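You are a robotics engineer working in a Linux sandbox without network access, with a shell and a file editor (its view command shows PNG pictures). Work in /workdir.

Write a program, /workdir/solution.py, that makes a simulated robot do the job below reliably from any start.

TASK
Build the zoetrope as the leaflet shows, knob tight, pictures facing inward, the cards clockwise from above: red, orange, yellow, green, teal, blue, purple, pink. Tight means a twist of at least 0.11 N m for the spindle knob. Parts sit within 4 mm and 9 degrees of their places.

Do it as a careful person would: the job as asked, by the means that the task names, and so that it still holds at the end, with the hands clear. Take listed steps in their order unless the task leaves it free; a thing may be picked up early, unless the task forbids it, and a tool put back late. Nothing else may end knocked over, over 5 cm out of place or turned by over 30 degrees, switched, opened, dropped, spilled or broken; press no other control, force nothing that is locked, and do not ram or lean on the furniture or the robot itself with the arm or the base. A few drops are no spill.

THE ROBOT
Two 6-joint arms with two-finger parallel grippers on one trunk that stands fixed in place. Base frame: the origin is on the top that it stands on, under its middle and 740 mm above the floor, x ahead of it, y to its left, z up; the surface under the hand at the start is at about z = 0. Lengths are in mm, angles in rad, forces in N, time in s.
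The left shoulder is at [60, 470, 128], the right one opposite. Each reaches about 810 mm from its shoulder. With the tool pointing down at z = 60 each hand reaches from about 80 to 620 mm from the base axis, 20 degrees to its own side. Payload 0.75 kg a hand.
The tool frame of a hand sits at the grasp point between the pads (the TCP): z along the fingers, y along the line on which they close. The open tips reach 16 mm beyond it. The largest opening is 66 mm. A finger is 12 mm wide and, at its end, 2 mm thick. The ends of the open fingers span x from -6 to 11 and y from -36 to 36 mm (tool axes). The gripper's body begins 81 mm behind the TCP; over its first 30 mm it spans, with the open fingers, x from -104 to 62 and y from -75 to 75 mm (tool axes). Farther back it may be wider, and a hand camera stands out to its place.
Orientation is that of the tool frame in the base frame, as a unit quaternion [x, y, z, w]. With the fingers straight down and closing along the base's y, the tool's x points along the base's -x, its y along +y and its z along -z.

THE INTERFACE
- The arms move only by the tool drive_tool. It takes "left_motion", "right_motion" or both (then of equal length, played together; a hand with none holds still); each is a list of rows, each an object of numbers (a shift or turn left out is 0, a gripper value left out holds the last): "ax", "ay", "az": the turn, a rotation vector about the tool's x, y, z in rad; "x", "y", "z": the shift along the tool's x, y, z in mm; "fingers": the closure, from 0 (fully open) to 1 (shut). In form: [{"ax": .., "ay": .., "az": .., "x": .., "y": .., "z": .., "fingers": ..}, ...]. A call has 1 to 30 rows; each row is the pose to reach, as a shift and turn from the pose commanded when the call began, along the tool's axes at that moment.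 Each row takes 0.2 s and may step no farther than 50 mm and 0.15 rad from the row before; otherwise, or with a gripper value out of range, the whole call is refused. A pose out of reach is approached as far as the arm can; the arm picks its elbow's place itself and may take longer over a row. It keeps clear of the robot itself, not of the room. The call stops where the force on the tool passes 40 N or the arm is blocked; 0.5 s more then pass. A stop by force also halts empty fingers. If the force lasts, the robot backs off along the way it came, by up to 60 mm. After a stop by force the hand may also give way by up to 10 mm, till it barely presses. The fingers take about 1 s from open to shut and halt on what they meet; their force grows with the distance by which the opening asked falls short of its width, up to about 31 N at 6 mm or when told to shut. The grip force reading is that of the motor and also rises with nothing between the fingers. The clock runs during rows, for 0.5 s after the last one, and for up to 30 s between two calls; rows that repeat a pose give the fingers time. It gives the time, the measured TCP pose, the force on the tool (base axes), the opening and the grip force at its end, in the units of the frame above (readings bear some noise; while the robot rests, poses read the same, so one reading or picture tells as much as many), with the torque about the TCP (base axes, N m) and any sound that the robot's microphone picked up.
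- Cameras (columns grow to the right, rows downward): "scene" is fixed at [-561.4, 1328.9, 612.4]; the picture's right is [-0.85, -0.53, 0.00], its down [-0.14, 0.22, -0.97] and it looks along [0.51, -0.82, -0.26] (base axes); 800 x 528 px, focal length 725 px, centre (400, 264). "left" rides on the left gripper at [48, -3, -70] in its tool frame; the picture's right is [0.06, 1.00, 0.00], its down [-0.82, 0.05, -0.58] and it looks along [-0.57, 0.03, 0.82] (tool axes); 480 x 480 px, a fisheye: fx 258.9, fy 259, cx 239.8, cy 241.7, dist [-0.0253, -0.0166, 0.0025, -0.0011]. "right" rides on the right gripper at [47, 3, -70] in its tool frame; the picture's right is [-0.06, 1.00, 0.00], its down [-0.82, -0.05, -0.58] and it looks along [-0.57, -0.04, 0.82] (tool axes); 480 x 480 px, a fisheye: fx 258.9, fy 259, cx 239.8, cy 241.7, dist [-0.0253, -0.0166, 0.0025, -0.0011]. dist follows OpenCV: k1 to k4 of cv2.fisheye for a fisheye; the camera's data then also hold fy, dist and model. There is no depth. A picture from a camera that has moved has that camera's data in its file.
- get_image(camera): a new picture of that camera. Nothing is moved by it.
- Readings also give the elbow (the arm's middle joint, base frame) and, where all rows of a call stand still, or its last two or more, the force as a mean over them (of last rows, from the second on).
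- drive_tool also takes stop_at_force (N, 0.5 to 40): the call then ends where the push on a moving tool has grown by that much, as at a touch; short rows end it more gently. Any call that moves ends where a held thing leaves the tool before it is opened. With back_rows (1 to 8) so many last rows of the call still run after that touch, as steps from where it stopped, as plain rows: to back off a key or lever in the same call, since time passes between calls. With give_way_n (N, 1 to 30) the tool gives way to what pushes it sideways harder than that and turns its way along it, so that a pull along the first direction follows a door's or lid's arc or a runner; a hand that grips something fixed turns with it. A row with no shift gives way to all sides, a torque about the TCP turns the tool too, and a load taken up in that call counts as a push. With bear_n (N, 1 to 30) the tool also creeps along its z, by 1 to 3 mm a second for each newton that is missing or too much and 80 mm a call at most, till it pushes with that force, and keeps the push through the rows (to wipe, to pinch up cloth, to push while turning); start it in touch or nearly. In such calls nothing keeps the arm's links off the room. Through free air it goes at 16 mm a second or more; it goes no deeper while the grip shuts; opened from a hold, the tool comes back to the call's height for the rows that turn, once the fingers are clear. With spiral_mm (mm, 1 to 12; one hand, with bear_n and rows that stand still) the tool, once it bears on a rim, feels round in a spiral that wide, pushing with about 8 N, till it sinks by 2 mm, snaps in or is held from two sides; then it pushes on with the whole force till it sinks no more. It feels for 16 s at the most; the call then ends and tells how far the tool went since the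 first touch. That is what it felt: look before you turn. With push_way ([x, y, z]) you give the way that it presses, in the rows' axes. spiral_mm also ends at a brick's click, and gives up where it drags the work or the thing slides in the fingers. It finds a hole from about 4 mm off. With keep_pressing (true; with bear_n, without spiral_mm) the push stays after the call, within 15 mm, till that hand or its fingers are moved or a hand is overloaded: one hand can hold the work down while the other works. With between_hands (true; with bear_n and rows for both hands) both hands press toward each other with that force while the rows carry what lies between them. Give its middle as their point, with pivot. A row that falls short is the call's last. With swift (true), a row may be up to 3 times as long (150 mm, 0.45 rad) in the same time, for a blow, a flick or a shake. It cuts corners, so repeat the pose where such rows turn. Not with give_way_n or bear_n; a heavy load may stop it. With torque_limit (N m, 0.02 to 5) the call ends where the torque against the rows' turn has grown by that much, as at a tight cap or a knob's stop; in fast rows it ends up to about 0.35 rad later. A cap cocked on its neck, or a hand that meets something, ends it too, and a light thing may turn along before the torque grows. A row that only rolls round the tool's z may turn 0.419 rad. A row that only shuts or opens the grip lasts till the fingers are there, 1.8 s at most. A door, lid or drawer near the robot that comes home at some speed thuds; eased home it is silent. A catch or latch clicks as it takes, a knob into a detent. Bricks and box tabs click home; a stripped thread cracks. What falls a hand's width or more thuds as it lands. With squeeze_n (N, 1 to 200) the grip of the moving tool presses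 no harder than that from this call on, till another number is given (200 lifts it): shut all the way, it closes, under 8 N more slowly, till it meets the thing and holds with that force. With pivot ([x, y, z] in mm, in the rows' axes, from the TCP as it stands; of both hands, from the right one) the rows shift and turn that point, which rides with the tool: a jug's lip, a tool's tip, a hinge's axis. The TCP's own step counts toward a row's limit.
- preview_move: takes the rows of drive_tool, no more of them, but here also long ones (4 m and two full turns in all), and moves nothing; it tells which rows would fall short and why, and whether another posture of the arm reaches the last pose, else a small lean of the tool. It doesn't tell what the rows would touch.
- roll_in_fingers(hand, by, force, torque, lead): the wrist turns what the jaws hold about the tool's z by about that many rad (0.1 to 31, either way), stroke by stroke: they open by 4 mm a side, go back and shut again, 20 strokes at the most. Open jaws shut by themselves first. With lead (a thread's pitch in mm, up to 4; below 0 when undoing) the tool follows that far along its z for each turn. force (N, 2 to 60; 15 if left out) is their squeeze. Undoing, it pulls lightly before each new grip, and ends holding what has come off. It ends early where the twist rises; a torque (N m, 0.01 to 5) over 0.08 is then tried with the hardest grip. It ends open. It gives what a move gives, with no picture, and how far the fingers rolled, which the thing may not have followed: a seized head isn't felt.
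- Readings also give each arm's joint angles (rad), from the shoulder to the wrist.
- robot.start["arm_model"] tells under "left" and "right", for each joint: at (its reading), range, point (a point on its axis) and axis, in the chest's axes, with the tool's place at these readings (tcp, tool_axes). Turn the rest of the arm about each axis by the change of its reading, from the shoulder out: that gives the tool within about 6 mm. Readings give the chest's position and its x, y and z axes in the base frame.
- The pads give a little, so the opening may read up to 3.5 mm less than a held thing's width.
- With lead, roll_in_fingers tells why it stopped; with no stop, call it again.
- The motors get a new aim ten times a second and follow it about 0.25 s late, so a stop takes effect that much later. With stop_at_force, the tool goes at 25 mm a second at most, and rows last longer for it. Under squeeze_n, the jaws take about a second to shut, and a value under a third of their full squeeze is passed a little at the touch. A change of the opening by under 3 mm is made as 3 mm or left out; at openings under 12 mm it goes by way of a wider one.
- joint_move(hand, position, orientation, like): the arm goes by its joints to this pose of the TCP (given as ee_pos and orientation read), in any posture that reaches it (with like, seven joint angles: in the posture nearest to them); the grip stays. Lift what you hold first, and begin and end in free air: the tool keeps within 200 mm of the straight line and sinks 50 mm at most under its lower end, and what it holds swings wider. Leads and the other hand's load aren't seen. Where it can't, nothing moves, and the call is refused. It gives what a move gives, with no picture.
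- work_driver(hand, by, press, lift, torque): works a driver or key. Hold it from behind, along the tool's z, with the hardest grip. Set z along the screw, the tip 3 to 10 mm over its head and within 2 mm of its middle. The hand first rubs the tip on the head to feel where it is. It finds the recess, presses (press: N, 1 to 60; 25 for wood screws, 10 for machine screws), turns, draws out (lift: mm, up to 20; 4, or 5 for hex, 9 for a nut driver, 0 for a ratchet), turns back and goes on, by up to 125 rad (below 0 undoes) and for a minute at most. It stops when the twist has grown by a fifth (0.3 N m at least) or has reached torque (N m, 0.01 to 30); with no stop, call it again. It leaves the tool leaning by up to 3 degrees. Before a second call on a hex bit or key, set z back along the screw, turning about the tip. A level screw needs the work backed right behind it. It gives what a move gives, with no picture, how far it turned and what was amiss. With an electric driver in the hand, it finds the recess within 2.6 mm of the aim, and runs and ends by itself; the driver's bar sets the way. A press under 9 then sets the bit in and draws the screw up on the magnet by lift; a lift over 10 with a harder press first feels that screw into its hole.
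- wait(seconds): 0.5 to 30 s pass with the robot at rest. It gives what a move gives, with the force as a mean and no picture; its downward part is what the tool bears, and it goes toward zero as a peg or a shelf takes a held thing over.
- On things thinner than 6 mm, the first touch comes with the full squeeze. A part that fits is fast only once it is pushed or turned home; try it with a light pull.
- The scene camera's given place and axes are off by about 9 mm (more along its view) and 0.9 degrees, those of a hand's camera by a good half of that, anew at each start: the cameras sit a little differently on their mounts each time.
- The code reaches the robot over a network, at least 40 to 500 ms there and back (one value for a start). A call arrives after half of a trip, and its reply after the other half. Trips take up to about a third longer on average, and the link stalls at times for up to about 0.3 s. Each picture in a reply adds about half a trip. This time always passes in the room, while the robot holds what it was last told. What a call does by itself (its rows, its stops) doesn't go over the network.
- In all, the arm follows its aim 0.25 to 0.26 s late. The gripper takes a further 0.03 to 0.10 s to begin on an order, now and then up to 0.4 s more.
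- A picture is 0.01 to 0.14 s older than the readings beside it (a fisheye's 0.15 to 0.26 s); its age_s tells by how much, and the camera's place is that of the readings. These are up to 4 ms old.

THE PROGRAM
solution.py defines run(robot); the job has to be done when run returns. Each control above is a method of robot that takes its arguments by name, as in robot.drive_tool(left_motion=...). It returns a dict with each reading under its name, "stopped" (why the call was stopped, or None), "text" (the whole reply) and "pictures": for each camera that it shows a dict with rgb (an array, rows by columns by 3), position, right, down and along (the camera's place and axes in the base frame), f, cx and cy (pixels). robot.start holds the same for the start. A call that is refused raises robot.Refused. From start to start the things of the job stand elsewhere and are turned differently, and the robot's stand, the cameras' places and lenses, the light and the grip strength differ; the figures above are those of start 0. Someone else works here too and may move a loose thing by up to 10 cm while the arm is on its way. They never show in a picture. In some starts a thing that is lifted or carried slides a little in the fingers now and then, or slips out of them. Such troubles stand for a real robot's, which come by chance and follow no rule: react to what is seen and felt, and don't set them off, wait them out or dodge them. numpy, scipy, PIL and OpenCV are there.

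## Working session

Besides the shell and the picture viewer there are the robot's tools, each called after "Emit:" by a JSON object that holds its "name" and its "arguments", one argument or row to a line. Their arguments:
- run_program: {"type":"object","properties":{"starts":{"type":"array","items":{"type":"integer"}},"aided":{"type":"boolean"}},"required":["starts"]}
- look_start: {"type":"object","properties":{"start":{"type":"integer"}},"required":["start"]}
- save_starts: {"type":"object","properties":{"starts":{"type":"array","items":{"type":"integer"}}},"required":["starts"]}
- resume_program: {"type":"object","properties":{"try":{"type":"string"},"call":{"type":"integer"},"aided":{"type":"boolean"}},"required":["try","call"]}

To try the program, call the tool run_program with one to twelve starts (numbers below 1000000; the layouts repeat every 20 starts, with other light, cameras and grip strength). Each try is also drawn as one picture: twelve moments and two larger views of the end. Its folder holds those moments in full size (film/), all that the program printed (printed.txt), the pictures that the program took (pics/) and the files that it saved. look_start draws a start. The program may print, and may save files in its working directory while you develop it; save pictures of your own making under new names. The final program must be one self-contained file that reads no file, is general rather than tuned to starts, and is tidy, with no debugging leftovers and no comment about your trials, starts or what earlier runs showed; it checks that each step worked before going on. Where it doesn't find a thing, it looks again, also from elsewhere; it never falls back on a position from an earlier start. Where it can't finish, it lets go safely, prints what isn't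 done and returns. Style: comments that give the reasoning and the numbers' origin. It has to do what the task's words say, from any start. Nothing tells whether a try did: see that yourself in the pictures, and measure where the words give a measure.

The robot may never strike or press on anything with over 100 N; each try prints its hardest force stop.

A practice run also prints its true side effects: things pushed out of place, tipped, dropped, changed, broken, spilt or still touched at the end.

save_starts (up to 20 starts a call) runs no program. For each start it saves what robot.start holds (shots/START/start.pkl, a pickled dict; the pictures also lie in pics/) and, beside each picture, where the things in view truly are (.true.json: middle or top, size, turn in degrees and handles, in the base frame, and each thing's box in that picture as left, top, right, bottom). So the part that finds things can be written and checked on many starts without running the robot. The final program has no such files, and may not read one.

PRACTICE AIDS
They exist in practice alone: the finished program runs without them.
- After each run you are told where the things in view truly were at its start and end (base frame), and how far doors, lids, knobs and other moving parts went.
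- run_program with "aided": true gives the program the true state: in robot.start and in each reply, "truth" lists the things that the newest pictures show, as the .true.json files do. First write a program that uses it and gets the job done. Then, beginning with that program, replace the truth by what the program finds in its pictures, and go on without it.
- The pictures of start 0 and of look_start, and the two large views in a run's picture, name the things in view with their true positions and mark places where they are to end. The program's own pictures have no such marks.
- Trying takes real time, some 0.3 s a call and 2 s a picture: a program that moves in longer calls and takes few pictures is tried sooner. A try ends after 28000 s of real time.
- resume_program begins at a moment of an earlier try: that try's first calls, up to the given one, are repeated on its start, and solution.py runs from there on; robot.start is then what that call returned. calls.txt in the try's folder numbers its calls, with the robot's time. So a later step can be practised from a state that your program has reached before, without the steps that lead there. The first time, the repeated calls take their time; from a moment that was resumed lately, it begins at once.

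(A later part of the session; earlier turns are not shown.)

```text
truly, at the start (base frame, mm): bearing collar middle [162.0, -183.0, 8.0], turned -127.0 degrees; slotted turntable middle [261.0, 179.0, 22.0], turned 140.0 degrees; red picture card middle [433.0, 161.0, 49.0], turned -90.0 degrees; orange picture card middle [348.0, -199.0, 49.0], turned -90.0 degrees; yellow picture card middle [433.0, -184.0, 49.0], turned -90.0 degrees; green picture card middle [433.0, 91.0, 49.0], turned -90.0 degrees; teal picture card middle [348.0, -284.0, 49.0], turned -90.0 degrees; blue picture card middle [433.0, -324.0, 49.0], turned -90.0 degrees; purple picture card middle [433.0, 231.0, 49.0], turned -90.0 degrees; pink picture card middle [433.0, -254.0, 49.0], turned -90.0 degrees; spindle knob middle [273.0, -118.0, 14.0], turned 104.0 degrees; spindle stand middle [358.0, -49.0, 45.0], turned -90.0 degrees; zoetrope kit board middle [348.0, -49.0, 13.0], turned -90.0 degrees; zoetrope leaflet middle [608.0, 8.0, 133.0], turned -88.0 degrees
truly, at the end (base frame, mm): bearing collar middle [162.0, -183.0, 8.0], turned -127.0 degrees; slotted turntable middle [261.0, 179.0, 22.0], turned 140.0 degrees; red picture card middle [433.0, 161.0, 49.0], turned -90.0 degrees; orange picture card middle [348.0, -199.0, 49.0], turned -90.0 degrees; yellow picture card middle [433.0, -184.0, 49.0], turned -90.0 degrees; green picture card middle [433.0, 91.0, 49.0], turned -90.0 degrees; teal picture card middle [348.0, -284.0, 49.0], turned -90.0 degrees; blue picture card middle [433.0, -324.0, 49.0], turned -90.0 degrees; purple picture card middle [433.0, 231.0, 49.0], turned -90.0 degrees; pink picture card middle [433.0, -254.0, 49.0], turned -90.0 degrees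; spindle knob middle [273.0, -118.0, 14.0], turned 104.0 degrees; spindle stand middle [358.0, -49.0, 45.0], turned -90.0 degrees; zoetrope kit board middle [348.0, -49.0, 13.0], turned -90.0 degrees; zoetrope leaflet middle [608.0, 8.0, 133.0], turned -88.0 degrees
t goal [-50. 210. 200.] err [-1.1 -0.8  2.4] [-0.5 -0.4 -0.5] pred [-0.9 -0.3  1.4] True F [ 1.9 -2.2 -0.7] w 65.9 id 3
left goal [-60. 300. 200.] err [-1.6  0.6  2.3] [ 0.  -0.   0.3] pred [-0.2  0.3  2.8] True F [ 2.4 -2.1  0.7] w 20.5 id 4
right goal [ 100. -230.  200.] err [ 0.6  1.1 -3.8] [-0.2  0.7 -0.1] pred [ 0.8 -1.1 -3.9] True F [-3.8 -2.  -1.5] w 65.9 id 5
right goal [  0. -40. 180.] err [-2.1 -2.2 -2.3] [-0.2 -0.1 -0. ] pred [ 0.6 -0.4 -3.6] True F [-2.8 -4.  -0.5] w 20.2 id 6
right goal [ -70. -205.  200.] err [0.3 1.2 6.2] [ 0.7 -0.8  0. ] pred [0.3 1.7 5.7] True F [1.9 2.5 0.5] w 65.9 id 7
right goal [-120.  -80.  200.] err [-5.9  1.1 -4.6] [-0.5  0.2 -0.1] pred [-1.6 -2.3 -5.1] True F [-1.8 -3.6 -1.7] w 40.0 id 8
collar [ 162. -183.    8.] -120 noIK
collar [ 162. -183.    8.] -90 every row is in reach
collar [ 162. -183.    8.] -60 every row is in reach
collar [ 162. -183.    8.] -30 every row is in reach
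collar [ 162. -183.    8.] 0 every row is in reach
collar [ 162. -183.    8.] 30 every row is in reach
collar [ 162. -183.    8.] 60 every row is in reach
collar [ 162. -183.    8.] 90 right hand would fall short: row 1, 2 (row 1: joint 6 at its end (1 is at the shoulder); short by 83.0 mm and 2.758 rad; another posture of the arm re
collar [ 162. -183.    8.] 120 right hand would fall short: row 1, 2 (row 1: joint 6 at its end (1 is at the shoulder); short by 81.0 mm and 2.234 rad; another posture of the arm re
collar [ 162. -183.    8.] 150 right hand would fall short: row 1, 2 (row 1: joint 6 at its end (1 is at the shoulder); short by 77.0 mm and 1.71 rad; another posture of the arm rea
collar [ 162. -183.    8.] 180 right hand would fall short: row 1, 2 (row 1: joint 6 at its end (1 is at the shoulder); short by 72.0 mm and 1.204 rad; another posture of the arm re
collar [ 162. -183.    8.] 210 right hand would fall short: row 1, 2 (row 1: joint 6 at its end (1 is at the shoulder); short by 62.0 mm and 0.698 rad; another posture of the arm re
right goal [-186. -134.  125.] err [ 0.7  2.8 -3.7] [-0.2  0.   0.1] pred [ 0.1  0.2 -1. ] True F [0.2 0.5 1.4] w 43.0 id 9
right goal [-186. -134.   53.] err [ 0.8  2.3 -2.1] [-0.1 -0.3 -0. ] pred [ 0.3  0.7 -1. ] True F [-0.1  1.2  1.4] w 43.0 id 10
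right goal [-75. -69. 125.] err [ 0.  -0.3 -0.2] [-0.1  0.1 -0.1] pred [-0.3  0.4  0.3] True F [0.9 0.4 1.9] w 43.0 id 11
right goal [-75. -69. 109.] err [ 0.6 -0.  -0.8] [-0.1  0.  -0.1] pred [ 0.4 -0.3 -1. ] True F [0.  0.6 1.1] w 43.0 id 12
done

start 26: the program ran to its end; ended at 54 s after 48 calls; force stops 0; side effects: none; picture: runs/013_start26/film.png
truly, at the start (base frame, mm): bearing collar middle [222.0, -131.0, 15.0], turned 47.0 degrees; slotted turntable middle [252.0, 188.0, 22.0], turned 120.0 degrees; red picture card middle [433.0, 161.0, 49.0], turned -90.0 degrees; orange picture card middle [348.0, -199.0, 49.0], turned -90.0 degrees; yellow picture card middle [433.0, -184.0, 49.0], turned -90.0 degrees; green picture card middle [433.0, 91.0, 49.0], turned -90.0 degrees; teal picture card middle [348.0, -284.0, 49.0], turned -90.0 degrees; blue picture card middle [433.0, -324.0, 49.0], turned -90.0 degrees; purple picture card middle [433.0, 231.0, 49.0], turned -90.0 degrees; pink picture card middle [433.0, -254.0, 49.0], turned -90.0 degrees; spindle knob middle [212.0, 7.0, 11.0], turned 74.0 degrees; spindle stand middle [358.0, -49.0, 45.0], turned -90.0 degrees; zoetrope kit board middle [348.0, -49.0, 13.0], turned -90.0 degrees; zoetrope leaflet middle [633.0, 58.0, 133.0], turned -89.0 degrees
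truly, at the end (base frame, mm): bearing collar middle [222.0, -131.0, 15.0], turned 47.0 degrees; slotted turntable middle [252.0, 188.0, 22.0], turned 120.0 degrees; red picture card middle [433.0, 161.0, 49.0], turned -90.0 degrees; orange picture card middle [348.0, -199.0, 49.0], turned -90.0 degrees; yellow picture card middle [433.0, -184.0, 49.0], turned -90.0 degrees; green picture card middle [433.0, 91.0, 49.0], turned -90.0 degrees; teal picture card middle [348.0, -284.0, 49.0], turned -90.0 degrees; blue picture card middle [433.0, -324.0, 49.0], turned -90.0 degrees; purple picture card middle [433.0, 231.0, 49.0], turned -90.0 degrees; pink picture card middle [433.0, -254.0, 49.0], turned -90.0 degrees; spindle knob middle [212.0, 7.0, 11.0], turned 74.0 degrees; spindle stand middle [358.0, -49.0, 45.0], turned -90.0 degrees; zoetrope kit board middle [348.0, -49.0, 13.0], turned -90.0 degrees; zoetrope leaflet middle [633.0, 58.0, 133.0], turned -89.0 degrees
 2
left goal [-50. 210. 200.] err [-2.8 -3.3  2.3] [ 0.  -0.5 -0. ] pred [ 0.8 -0.9  2.2] True F [ 3.1 -2.7  0.6] w 66.0 id 3
left goal [-60. 300. 200.] err [-1.8  1.2  0.6] [ 0.3 -0.1  0.3] pred [-1.3  1.7  1. ] True F [ 3.3 -2.7  0.9] w 19.5 id 4
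right goal [ 100. -230.  200.] err [ 3.9  1.5 -4.1] [-0.4  0.7 -0.1] pred [ 2.7 -0.9 -2.7] True F [-3.8 -1.9 -2.3] w 66.0 id 5
right goal [  0. -40. 180.] err [-9.9  3.2 -0.3] [0.2 0.3 0. ] pred [-1.3 -0.6 -2.8] True F [-2.8 -4.3 -1.4] w 19.5 id 6
right goal [ -70. -205.  200.] err [1.  1.6 4.2] [ 0.8 -1.   0.2] pred [1.  3.3 5.7] True F [1.6 1.8 0.6] w 65.8 id 7
right goal [-120.  -80.  200.] err [-0.7 -2.5 -4.9] [-0.   1.  -0.2] pred [-0.6 -1.8 -6.9] True F [-1.6 -3.3 -1.5] w 39.8 id 8
collar [ 222. -131.   15.] -120 noIK
collar [ 222. -131.   15.] -90 every row is in reach
collar [ 222. -131.   15.] -60 every row is in reach
collar [ 222. -131.   15.] -30 every row is in reach
collar [ 222. -131.   15.] 0 every row is in reach
collar [ 222. -131.   15.] 30 every row is in reach
collar [ 222. -131.   15.] 60 every row is in reach
collar [ 222. -131.   15.] 90 right hand would fall short: row 1, 2 (row 1: joint 6 at its end (1 is at the shoulder); short by 43.0 mm and 2.723 rad; another posture of the arm re
collar [ 222. -131.   15.] 120 right hand would fall short: row 1, 2 (row 1: joint 6 at its end (1 is at the shoulder); short by 42.0 mm and 2.199 rad; another posture of the arm re
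collar [ 222. -131.   15.] 150 right hand would fall short: row 1, 2 (row 1: joint 6 at its end (1 is at the shoulder); short by 40.0 mm and 1.676 rad; another posture of the arm re
collar [ 222. -131.   15.] 180 right hand would fall short: row 1, 2 (row 1: joint 6 at its end (1 is at the shoulder); short by 36.0 mm and 1.152 rad; another posture of the arm re
collar [ 222. -131.   15.] 210 right hand would fall short: row 1, 2 (row 1: joint 6 at its end (1 is at the shoulder); short by 30.0 mm and 0.628 rad; another posture of the arm re
right goal [-126.  -82.  125.] err [-0.1 -0.8 -1.5] [-0.2  0.1  0.1] pred [ 0.6 -1.5  0.1] True F [-0.4  0.5  1.2] w 42.8 id 9
right goal [-126.  -82.   60.] err [ 0.7  0.9 -1. ] [-0.2  0.1 -0.1] pred [1.5 0.6 0.3] True F [0.4 0.7 2.5] w 42.8 id 10
right goal [-136.   56.  125.] err [1.6 2.2 4.1] [ 0.5 -0.2 -0.5] pred [0.9 2.4 4.3] True F [2.4 5.  0.5] w 42.8 id 11
right goal [-136.   56.  106.] err [ 0.3 -1.6 -6.2] [-0.5  0.1 -0. ] pred [ 0.3 -1.5 -6.4] True F [0.4 1.  1.7] w 42.8 id 12
done

start 27: the program crashed; ended at 32 s after 33 calls; force stops 0; side effects: none; picture: runs/013_start27/film.png
truly, at the start (base frame, mm): bearing collar middle [144.0, -52.0, 8.0], turned -139.0 degrees; slotted turntable middle [245.0, 132.0, 22.0], turned 103.0 degrees; red picture card middle [433.0, 161.0, 49.0], turned -90.0 degrees; orange picture card middle [348.0, -199.0, 49.0], turned -90.0 degrees; yellow picture card middle [433.0, -184.0, 49.0], turned -90.0 degrees; green picture card middle [433.0, 91.0, 49.0], turned -90.0 degrees; teal picture card middle [348.0, -284.0, 49.0], turned -90.0 degrees; blue picture card middle [433.0, -324.0, 49.0], turned -90.0 degrees; purple picture card middle [433.0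, 231.0, 49.0], turned -90.0 degrees; pink picture card middle [433.0, -254.0, 49.0], turned -90.0 degrees; spindle knob middle [271.0, -193.0, 14.0], turned 1.0 degrees; spindle stand middle [358.0, -49.0, 45.0], turned -90.0 degrees; zoetrope kit board middle [348.0, -49.0, 13.0], turned -90.0 degrees; zoetrope leaflet middle [636.0, -34.0, 133.0], turned -93.0 degrees
truly, at the end (base frame, mm): bearing collar middle [144.0, -52.0, 8.0], turned -139.0 degrees; slotted turntable middle [245.0, 132.0, 22.0], turned 103.0 degrees; red picture card middle [433.0, 161.0, 49.0], turned -90.0 degrees; orange picture card middle [348.0, -199.0, 49.0], turned -90.0 degrees; yellow picture card middle [433.0, -184.0, 49.0], turned -90.0 degrees; green picture card middle [433.0, 91.0, 49.0], turned -90.0 degrees; teal picture card middle [348.0, -284.0, 49.0], turned -90.0 degrees; blue picture card middle [433.0, -324.0, 49.0], turned -90.0 degrees; purple picture card middle [433.0, 231.0, 49.0], turned -90.0 degrees; pink picture card middle [433.0, -254.0, 49.0], turned -90.0 degrees; spindle knob middle [271.0, -193.0, 14.0], turned 1.0 degrees; spindle stand middle [358.0, -49.0, 45.0], turned -90.0 degrees; zoetrope kit board middle [348.0, -49.0, 13.0], turned -90.0 degrees; zoetrope leaflet middle [636.0, -34.0, 133.0], turned -93.0 degrees
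2 rad; no clear posture reaches the 
collar [144. -52.   8.] -90 right hand would fall short: row 1, 2 (row 1: the arm would meet the robot's body; short by 19.0 mm and 0.0 rad; no clear posture reaches the last pos
collar [144. -52.   8.] -60 right hand would fall short: row 1, 2 (row 1: the arm would meet the robot's body; short by 17.0 mm and 0.07 rad; no clear posture reaches the last po
collar [144. -52.   8.] -30 right hand would fall short: row 1, 2 (row 1: the arm would meet the robot's body; short by 16.0 mm and 0.14 rad; no clear posture reaches the last po
collar [144. -52.   8.] 0 right hand would fall short: row 1, 2 (row 1: the arm would meet the robot's body; short by 15.0 mm and 0.192 rad; no clear posture reaches the last p
collar [144. -52.   8.] 30 right hand would fall short: row 1, 2 (row 1: the arm would meet the robot's body; short by 15.0 mm and 0.262 rad; no clear posture reaches the last p
collar [144. -52.   8.] 60 right hand would fall short: row 1, 2 (row 1: the arm would meet the robot's body; short by 17.0 mm and 0.332 rad; no clear posture reaches the last p
collar [144. -52.   8.] 90 right hand would fall short: row 1, 2 (row 1: joint 6 at its end (1 is at the shoulder); short by 115.0 mm and 2.775 rad; no clear posture reaches the
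collar [144. -52.   8.] 120 right hand would fall short: row 1, 2 (row 1: joint 6 at its end (1 is at the shoulder); short by 113.0 mm and 2.251 rad; no clear posture reaches the
collar [144. -52.   8.] 150 right hand would fall short: row 1, 2 (row 1: joint 6 at its end (1 is at the shoulder); short by 109.0 mm and 1.745 rad; no clear posture reaches the
collar [144. -52.   8.] 180 right hand would fall short: row 1, 2 (row 1: joint 6 at its end (1 is at the shoulder); short by 104.0 mm and 1.222 rad; no clear posture reaches the
collar [144. -52.   8.] 210 right hand would fall short: row 1, 2 (row 1: joint 6 at its end (1 is at the shoulder); short by 93.0 mm and 0.733 rad; no clear posture reaches the 
Traceback (most recent call last):
  File "solution.py", line 750, in run
    c=T(n); y=min(ys,key=lambda y:abs(y)+(0 if y%180==0 else 100)); H=hand_down(y*DEG); R.tag=n
              ~~~^^^^^^^^^^^^^^^^^^^^^^^^^^^^^^^^^^^^^^^^^^^^^^^^^
ValueError: min() iterable argument is empty

start 28: the program ran to its end; ended at 68 s after 50 calls; force stops 0; side effects: none; picture: runs/013_start28/film.png
truly, at the start (base frame, mm): bearing collar middle [157.0, -163.0, 8.0], turned 150.0 degrees; slotted turntable middle [269.0, 170.0, 22.0], turned -80.0 degrees; red picture card middle [433.0, 161.0, 49.0], turned -90.0 degrees; orange picture card middle [348.0, -199.0, 49.0], turned -90.0 degrees; yellow picture card middle [433.0, -184.0, 49.0], turned -90.0 degrees; green picture card middle [433.0, 91.0, 49.0], turned -90.0 degrees; teal picture card middle [348.0, -284.0, 49.0], turned -90.0 degrees; blue picture card middle [433.0, -324.0, 49.0], turned -90.0 degrees; purple picture card middle [433.0, 231.0, 49.0], turned -90.0 degrees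; pink picture card middle [433.0, -254.0, 49.0], turned -90.0 degrees; spindle knob middle [476.0, -203.0, 14.0], turned -29.0 degrees; spindle stand middle [358.0, -49.0, 45.0], turned -90.0 degrees; zoetrope kit board middle [348.0, -49.0, 13.0], turned -90.0 degrees; zoetrope leaflet middle [639.0, 69.0, 133.0], turned -92.0 degrees
truly, at the end (base frame, mm): bearing collar middle [157.0, -163.0, 8.0], turned 150.0 degrees; slotted turntable middle [269.0, 170.0, 22.0], turned -80.0 degrees; red picture card middle [433.0, 161.0, 49.0], turned -90.0 degrees; orange picture card middle [348.0, -199.0, 49.0], turned -90.0 degrees; yellow picture card middle [433.0, -184.0, 49.0], turned -90.0 degrees; green picture card middle [433.0, 91.0, 49.0], turned -90.0 degrees; teal picture card middle [348.0, -284.0, 49.0], turned -90.0 degrees; blue picture card middle [433.0, -324.0, 49.0], turned -90.0 degrees; purple picture card middle [433.0, 231.0, 49.0], turned -90.0 degrees; pink picture card middle [433.0, -254.0, 49.0], turned -90.0 degrees; spindle knob middle [476.0, -203.0, 14.0], turned -29.0 degrees; spindle stand middle [358.0, -49.0, 45.0], turned -90.0 degrees; zoetrope kit board middle [348.0, -49.0, 13.0], turned -90.0 degrees; zoetrope leaflet middle [639.0, 69.0, 133.0], turned -92.0 degrees
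-0.3 -0.2  2.1] [-0.2 -0.7  0.4] pred [-1.4 -0.4  1.5] True F [ 2.5 -2.   0.9] w 19.9 id 4
right goal [ 100. -230.  200.] err [-1.8 -1.8 -3.9] [-0.4  0.7  0.1] pred [-0.7 -1.  -4.7] True F [-2.6 -2.6 -1.3] w 66.1 id 5
right goal [  0. -40. 180.] err [ 1.3  2.8 -1.4] [0.1 0.2 0.2] pred [-0.5  0.6 -2.9] True F [-2.9 -4.  -1.1] w 19.6 id 6
right goal [ -70. -205.  200.] err [-0.1  0.5  4.3] [ 0.6 -0.8 -0.1] pred [0.5 0.5 4.8] True F [2.8 1.4 0.5] w 65.8 id 7
right goal [-120.  -80.  200.] err [ 1.  -3.1 -3.3] [-0.4  0.6 -0.2] pred [-0.8 -0.8 -5.3] True F [-1.4 -3.8 -1.6] w 39.8 id 8
collar [ 157. -163.    8.] -120 right hand would fall short: row 1, 2 (row 1: joint 6 at its end (1 is at the shoulder); short by 46.0 mm and 0.244 rad; another posture of the arm re
collar [ 157. -163.    8.] -90 every row is in reach
collar [ 157. -163.    8.] -60 every row is in reach
collar [ 157. -163.    8.] -30 every row is in reach
collar [ 157. -163.    8.] 0 every row is in reach
collar [ 157. -163.    8.] 30 every row is in reach
collar [ 157. -163.    8.] 60 every row is in reach
collar [ 157. -163.    8.] 90 right hand would fall short: row 1, 2 (row 1: joint 6 at its end (1 is at the shoulder); short by 84.0 mm and 2.81 rad; another posture of the arm rea
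collar [ 157. -163.    8.] 120 right hand would fall short: row 1, 2 (row 1: joint 6 at its end (1 is at the shoulder); short by 83.0 mm and 2.286 rad; another posture of the arm re
collar [ 157. -163.    8.] 150 right hand would fall short: row 1, 2 (row 1: joint 6 at its end (1 is at the shoulder); short by 80.0 mm and 1.763 rad; another posture of the arm re
collar [ 157. -163.    8.] 180 right hand would fall short: row 1, 2 (row 1: joint 6 at its end (1 is at the shoulder); short by 76.0 mm and 1.239 rad; another posture of the arm re
collar [ 157. -163.    8.] 210 right hand would fall short: row 1, 2 (row 1: joint 6 at its end (1 is at the shoulder); short by 67.0 mm and 0.733 rad; another posture of the arm re
right goal [-191. -114.  125.] err [-0.3  2.4 -4.2] [-0.2  0.2  0.4] pred [-0.2  0.6 -2.2] True F [0.3 0.4 1.4] w 42.8 id 9
right goal [-191. -114.   53.] err [ 0.6  0.1 -1.6] [-0.2  0.2  0.1] pred [ 0.2 -0.  -0.9] True F [-0.2  0.5  1.3] w 42.8 id 10
right goal [ 128. -154.  125.] err [-0.6  0.2 -0.9] [-0.  -0.2  0.1] pred [0.4 0.1 1.3] True F [ 0.1 -0.4  1.3] w 42.8 id 11
right goal [ 128. -154.  109.] err [-0.4 -0.2 -0.3] [-0.1 -0.2  0. ] pred [-0.2 -0.1  0.3] True F [0.6 0.7 1.1] w 42.8 id 12
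done

start 29: the program ran to its end; ended at 55 s after 48 calls; force stops 0; side effects: none; picture: runs/013_start29/film.png
truly, at the start (base frame, mm): bearing collar middle [267.0, -125.0, 15.0], turned -107.0 degrees; slotted turntable middle [316.0, 120.0, 22.0], turned -46.0 degrees; red picture card middle [433.0, 161.0, 49.0], turned -90.0 degrees; orange picture card middle [348.0, -199.0, 49.0], turned -90.0 degrees; yellow picture card middle [433.0, -184.0, 49.0], turned -90.0 degrees; green picture card middle [433.0, 91.0, 49.0], turned -90.0 degrees; teal picture card middle [348.0, -284.0, 49.0], turned -90.0 degrees; blue picture card middle [433.0, -324.0, 49.0], turned -90.0 degrees; purple picture card middle [433.0, 231.0, 49.0], turned -90.0 degrees; pink picture card middle [433.0, -254.0, 49.0], turned -90.0 degrees; spindle knob middle [369.0, -336.0, 14.0], turned -87.0 degrees; spindle stand middle [358.0, -49.0, 45.0], turned -90.0 degrees; zoetrope kit board middle [348.0, -49.0, 13.0], turned -90.0 degrees; zoetrope leaflet middle [642.0, -71.0, 133.0], turned -101.0 degrees
truly, at the end (base frame, mm): bearing collar middle [267.0, -125.0, 15.0], turned -107.0 degrees; slotted turntable middle [316.0, 120.0, 22.0], turned -46.0 degrees; red picture card middle [433.0, 161.0, 49.0], turned -90.0 degrees; orange picture card middle [348.0, -199.0, 49.0], turned -90.0 degrees; yellow picture card middle [433.0, -184.0, 49.0], turned -90.0 degrees; green picture card middle [433.0, 91.0, 49.0], turned -90.0 degrees; teal picture card middle [348.0, -284.0, 49.0], turned -90.0 degrees; blue picture card middle [433.0, -324.0, 49.0], turned -90.0 degrees; purple picture card middle [433.0, 231.0, 49.0], turned -90.0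 degrees; pink picture card middle [433.0, -254.0, 49.0], turned -90.0 degrees; spindle knob middle [369.0, -336.0, 14.0], turned -87.0 degrees; spindle stand middle [358.0, -49.0, 45.0], turned -90.0 degrees; zoetrope kit board middle [348.0, -49.0, 13.0], turned -90.0 degrees; zoetrope leaflet middle [642.0, -71.0, 133.0], turned -101.0 degrees
left goal [-20. 170. 190.] err [-0.4  0.2  0.3] [ 0.4  0.1 -0.3] pred [-0.2 -0.6  0.5] True F [ 3.5 -4.2  1.1] w 40.0 id 2
left goal [-50. 210. 200.] err [-0.3  0.9  0.8] [-0.1 -0.3 -0.3] pred [-1.  -0.1  1. ] True F [ 3.3 -3.3  0.9] w 65.9 id 3
left goal [-60. 300. 200.] err [0.5 1.  3. ] [-0.4 -0.2 -0. ] pred [-0.3 -0.1  2.3] True F [ 3.2 -3.1  0.8] w 19.6 id 4
right goal [ 100. -230.  200.] err [-4.7 -1.2 -3.5] [-0.5  0.2  0.1] pred [-3.2 -1.5 -3.7] True F [-3.8 -2.4 -0.6] w 65.9 id 5
right goal [  0. -40. 180.] err [ 6.7 -2.1 -0.2] [-0.1  0.4  0.1] pred [2.6 3.2 0. ] True F [-3.3 -5.5 -1.8] w 19.7 id 6
right goal [ -70. -205.  200.] err [-1.   2.1  2.6] [ 0.5 -0.8 -0. ] pred [-0.2  1.1  1.9] True F [3.  2.6 0.5] w 65.7 id 7
right goal [-120.  -80.  200.] err [ 1.8 -2.7 -4.6] [-0.8  0.3 -0.1] pred [ 1.2 -4.2 -5.8] True F [-1.8 -3.5 -0.4] w 39.6 id 8
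collar [ 267. -125.   15.] -120 noIK
collar [ 267. -125.   15.] -90 every row is in reach
collar [ 267. -125.   15.] -60 every row is in reach
collar [ 267. -125.   15.] -30 every row is in reach
collar [ 267. -125.   15.] 0 every row is in reach
collar [ 267. -125.   15.] 30 every row is in reach
collar [ 267. -125.   15.] 60 every row is in reach
collar [ 267. -125.   15.] 90 every row is in reach
collar [ 267. -125.   15.] 120 right hand would fall short: row 1, 2 (row 1: joint 6 at its end (1 is at the shoulder); short by 55.0 mm and 2.251 rad; another posture of the arm re
collar [ 267. -125.   15.] 150 right hand would fall short: row 1, 2 (row 1: joint 6 at its end (1 is at the shoulder); short by 52.0 mm and 1.728 rad; another posture of the arm re
collar [ 267. -125.   15.] 180 right hand would fall short: row 1, 2 (row 1: joint 6 at its end (1 is at the shoulder); short by 47.0 mm and 1.187 rad; another posture of the arm re
collar [ 267. -125.   15.] 210 right hand would fall short: row 1, 2 (row 1: joint 6 at its end (1 is at the shoulder); short by 40.0 mm and 0.663 rad; another posture of the arm re
right goal [-81. -76. 125.] err [ 1.3  2.6 -0.7] [0.2 0.  0.5] pred [1.7 3.  1.8] True F [0.4 1.3 1.2] w 42.6 id 9
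right goal [-81. -76.  60.] err [-1.3 -1.9 -1.1] [-0.4  0.1 -0.3] pred [-0.5 -2.4 -0.7] True F [-0.2  0.7  1.7] w 42.6 id 10
right goal [  21. -287.  125.] err [ 0.7 -3.3  2.6] [-0.4  0.4 -0.2] pred [ 1.4 -1.6  2.7] True F [0.1 0.3 1.8] w 42.6 id 11
right goal [  21. -287.  109.] err [-0.6 -1.1 -2.5] [-0.   0.3 -0.2] pred [-0.8 -0.6 -2.3] True F [0.3 0.  0.5] w 42.6 id 12
done
```

```bash
cd /workdir; ls; wc -l src/*.py *.py; cat build.sh
```

```text
__pycache__
all004.pkl
build.sh
dev.py
devhook.py
e1.py
e2.py
e3.py
e4.py
e5.py
e6.py
e7.py
ecommon.py
fing.pkl
fing.py
kin0.py
lib.py
mont.py
pics
runs
shots
solution.py
src
start0
sum.py
t1.py
t10.py
t11.py
t12.py
t2.py
t3.py
t4.py
t5.py
t6.py
t7.py
t8.py
t9.py
v
vis0.py
    86 src/p0_head.py
   275 src/p1_view.py
    78 src/p2_parts.py
   217 src/p3_arm.py
    44 dev.py
    59 devhook.py
    46 e1.py
    19 e2.py
    19 e3.py
    28 e4.py
    19 e5.py
    16 e6.py
    25 e7.py
    14 ecommon.py
    77 fing.py
    26 kin0.py
   656 lib.py
    12 mont.py
   754 solution.py
    10 sum.py
    13 t1.py
    22 t10.py
    15 t11.py
    15 t12.py
    28 t2.py
    10 t3.py
    12 t4.py
    14 t5.py
    25 t6.py
    12 t7.py
    14 t8.py
    20 t9.py
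   119 vis0.py
  2799 total
#!/bin/bash
# usage: build.sh [experiment files...]  (none = final)
cd /workdir; cat src/p*.py > lib.py
if [ $# -eq 0 ]; then cp lib.py solution.py; else cat lib.py devhook.py "$@" > solution.py; fi
python3 -c "import ast;ast.parse(open('solution.py').read())"
```

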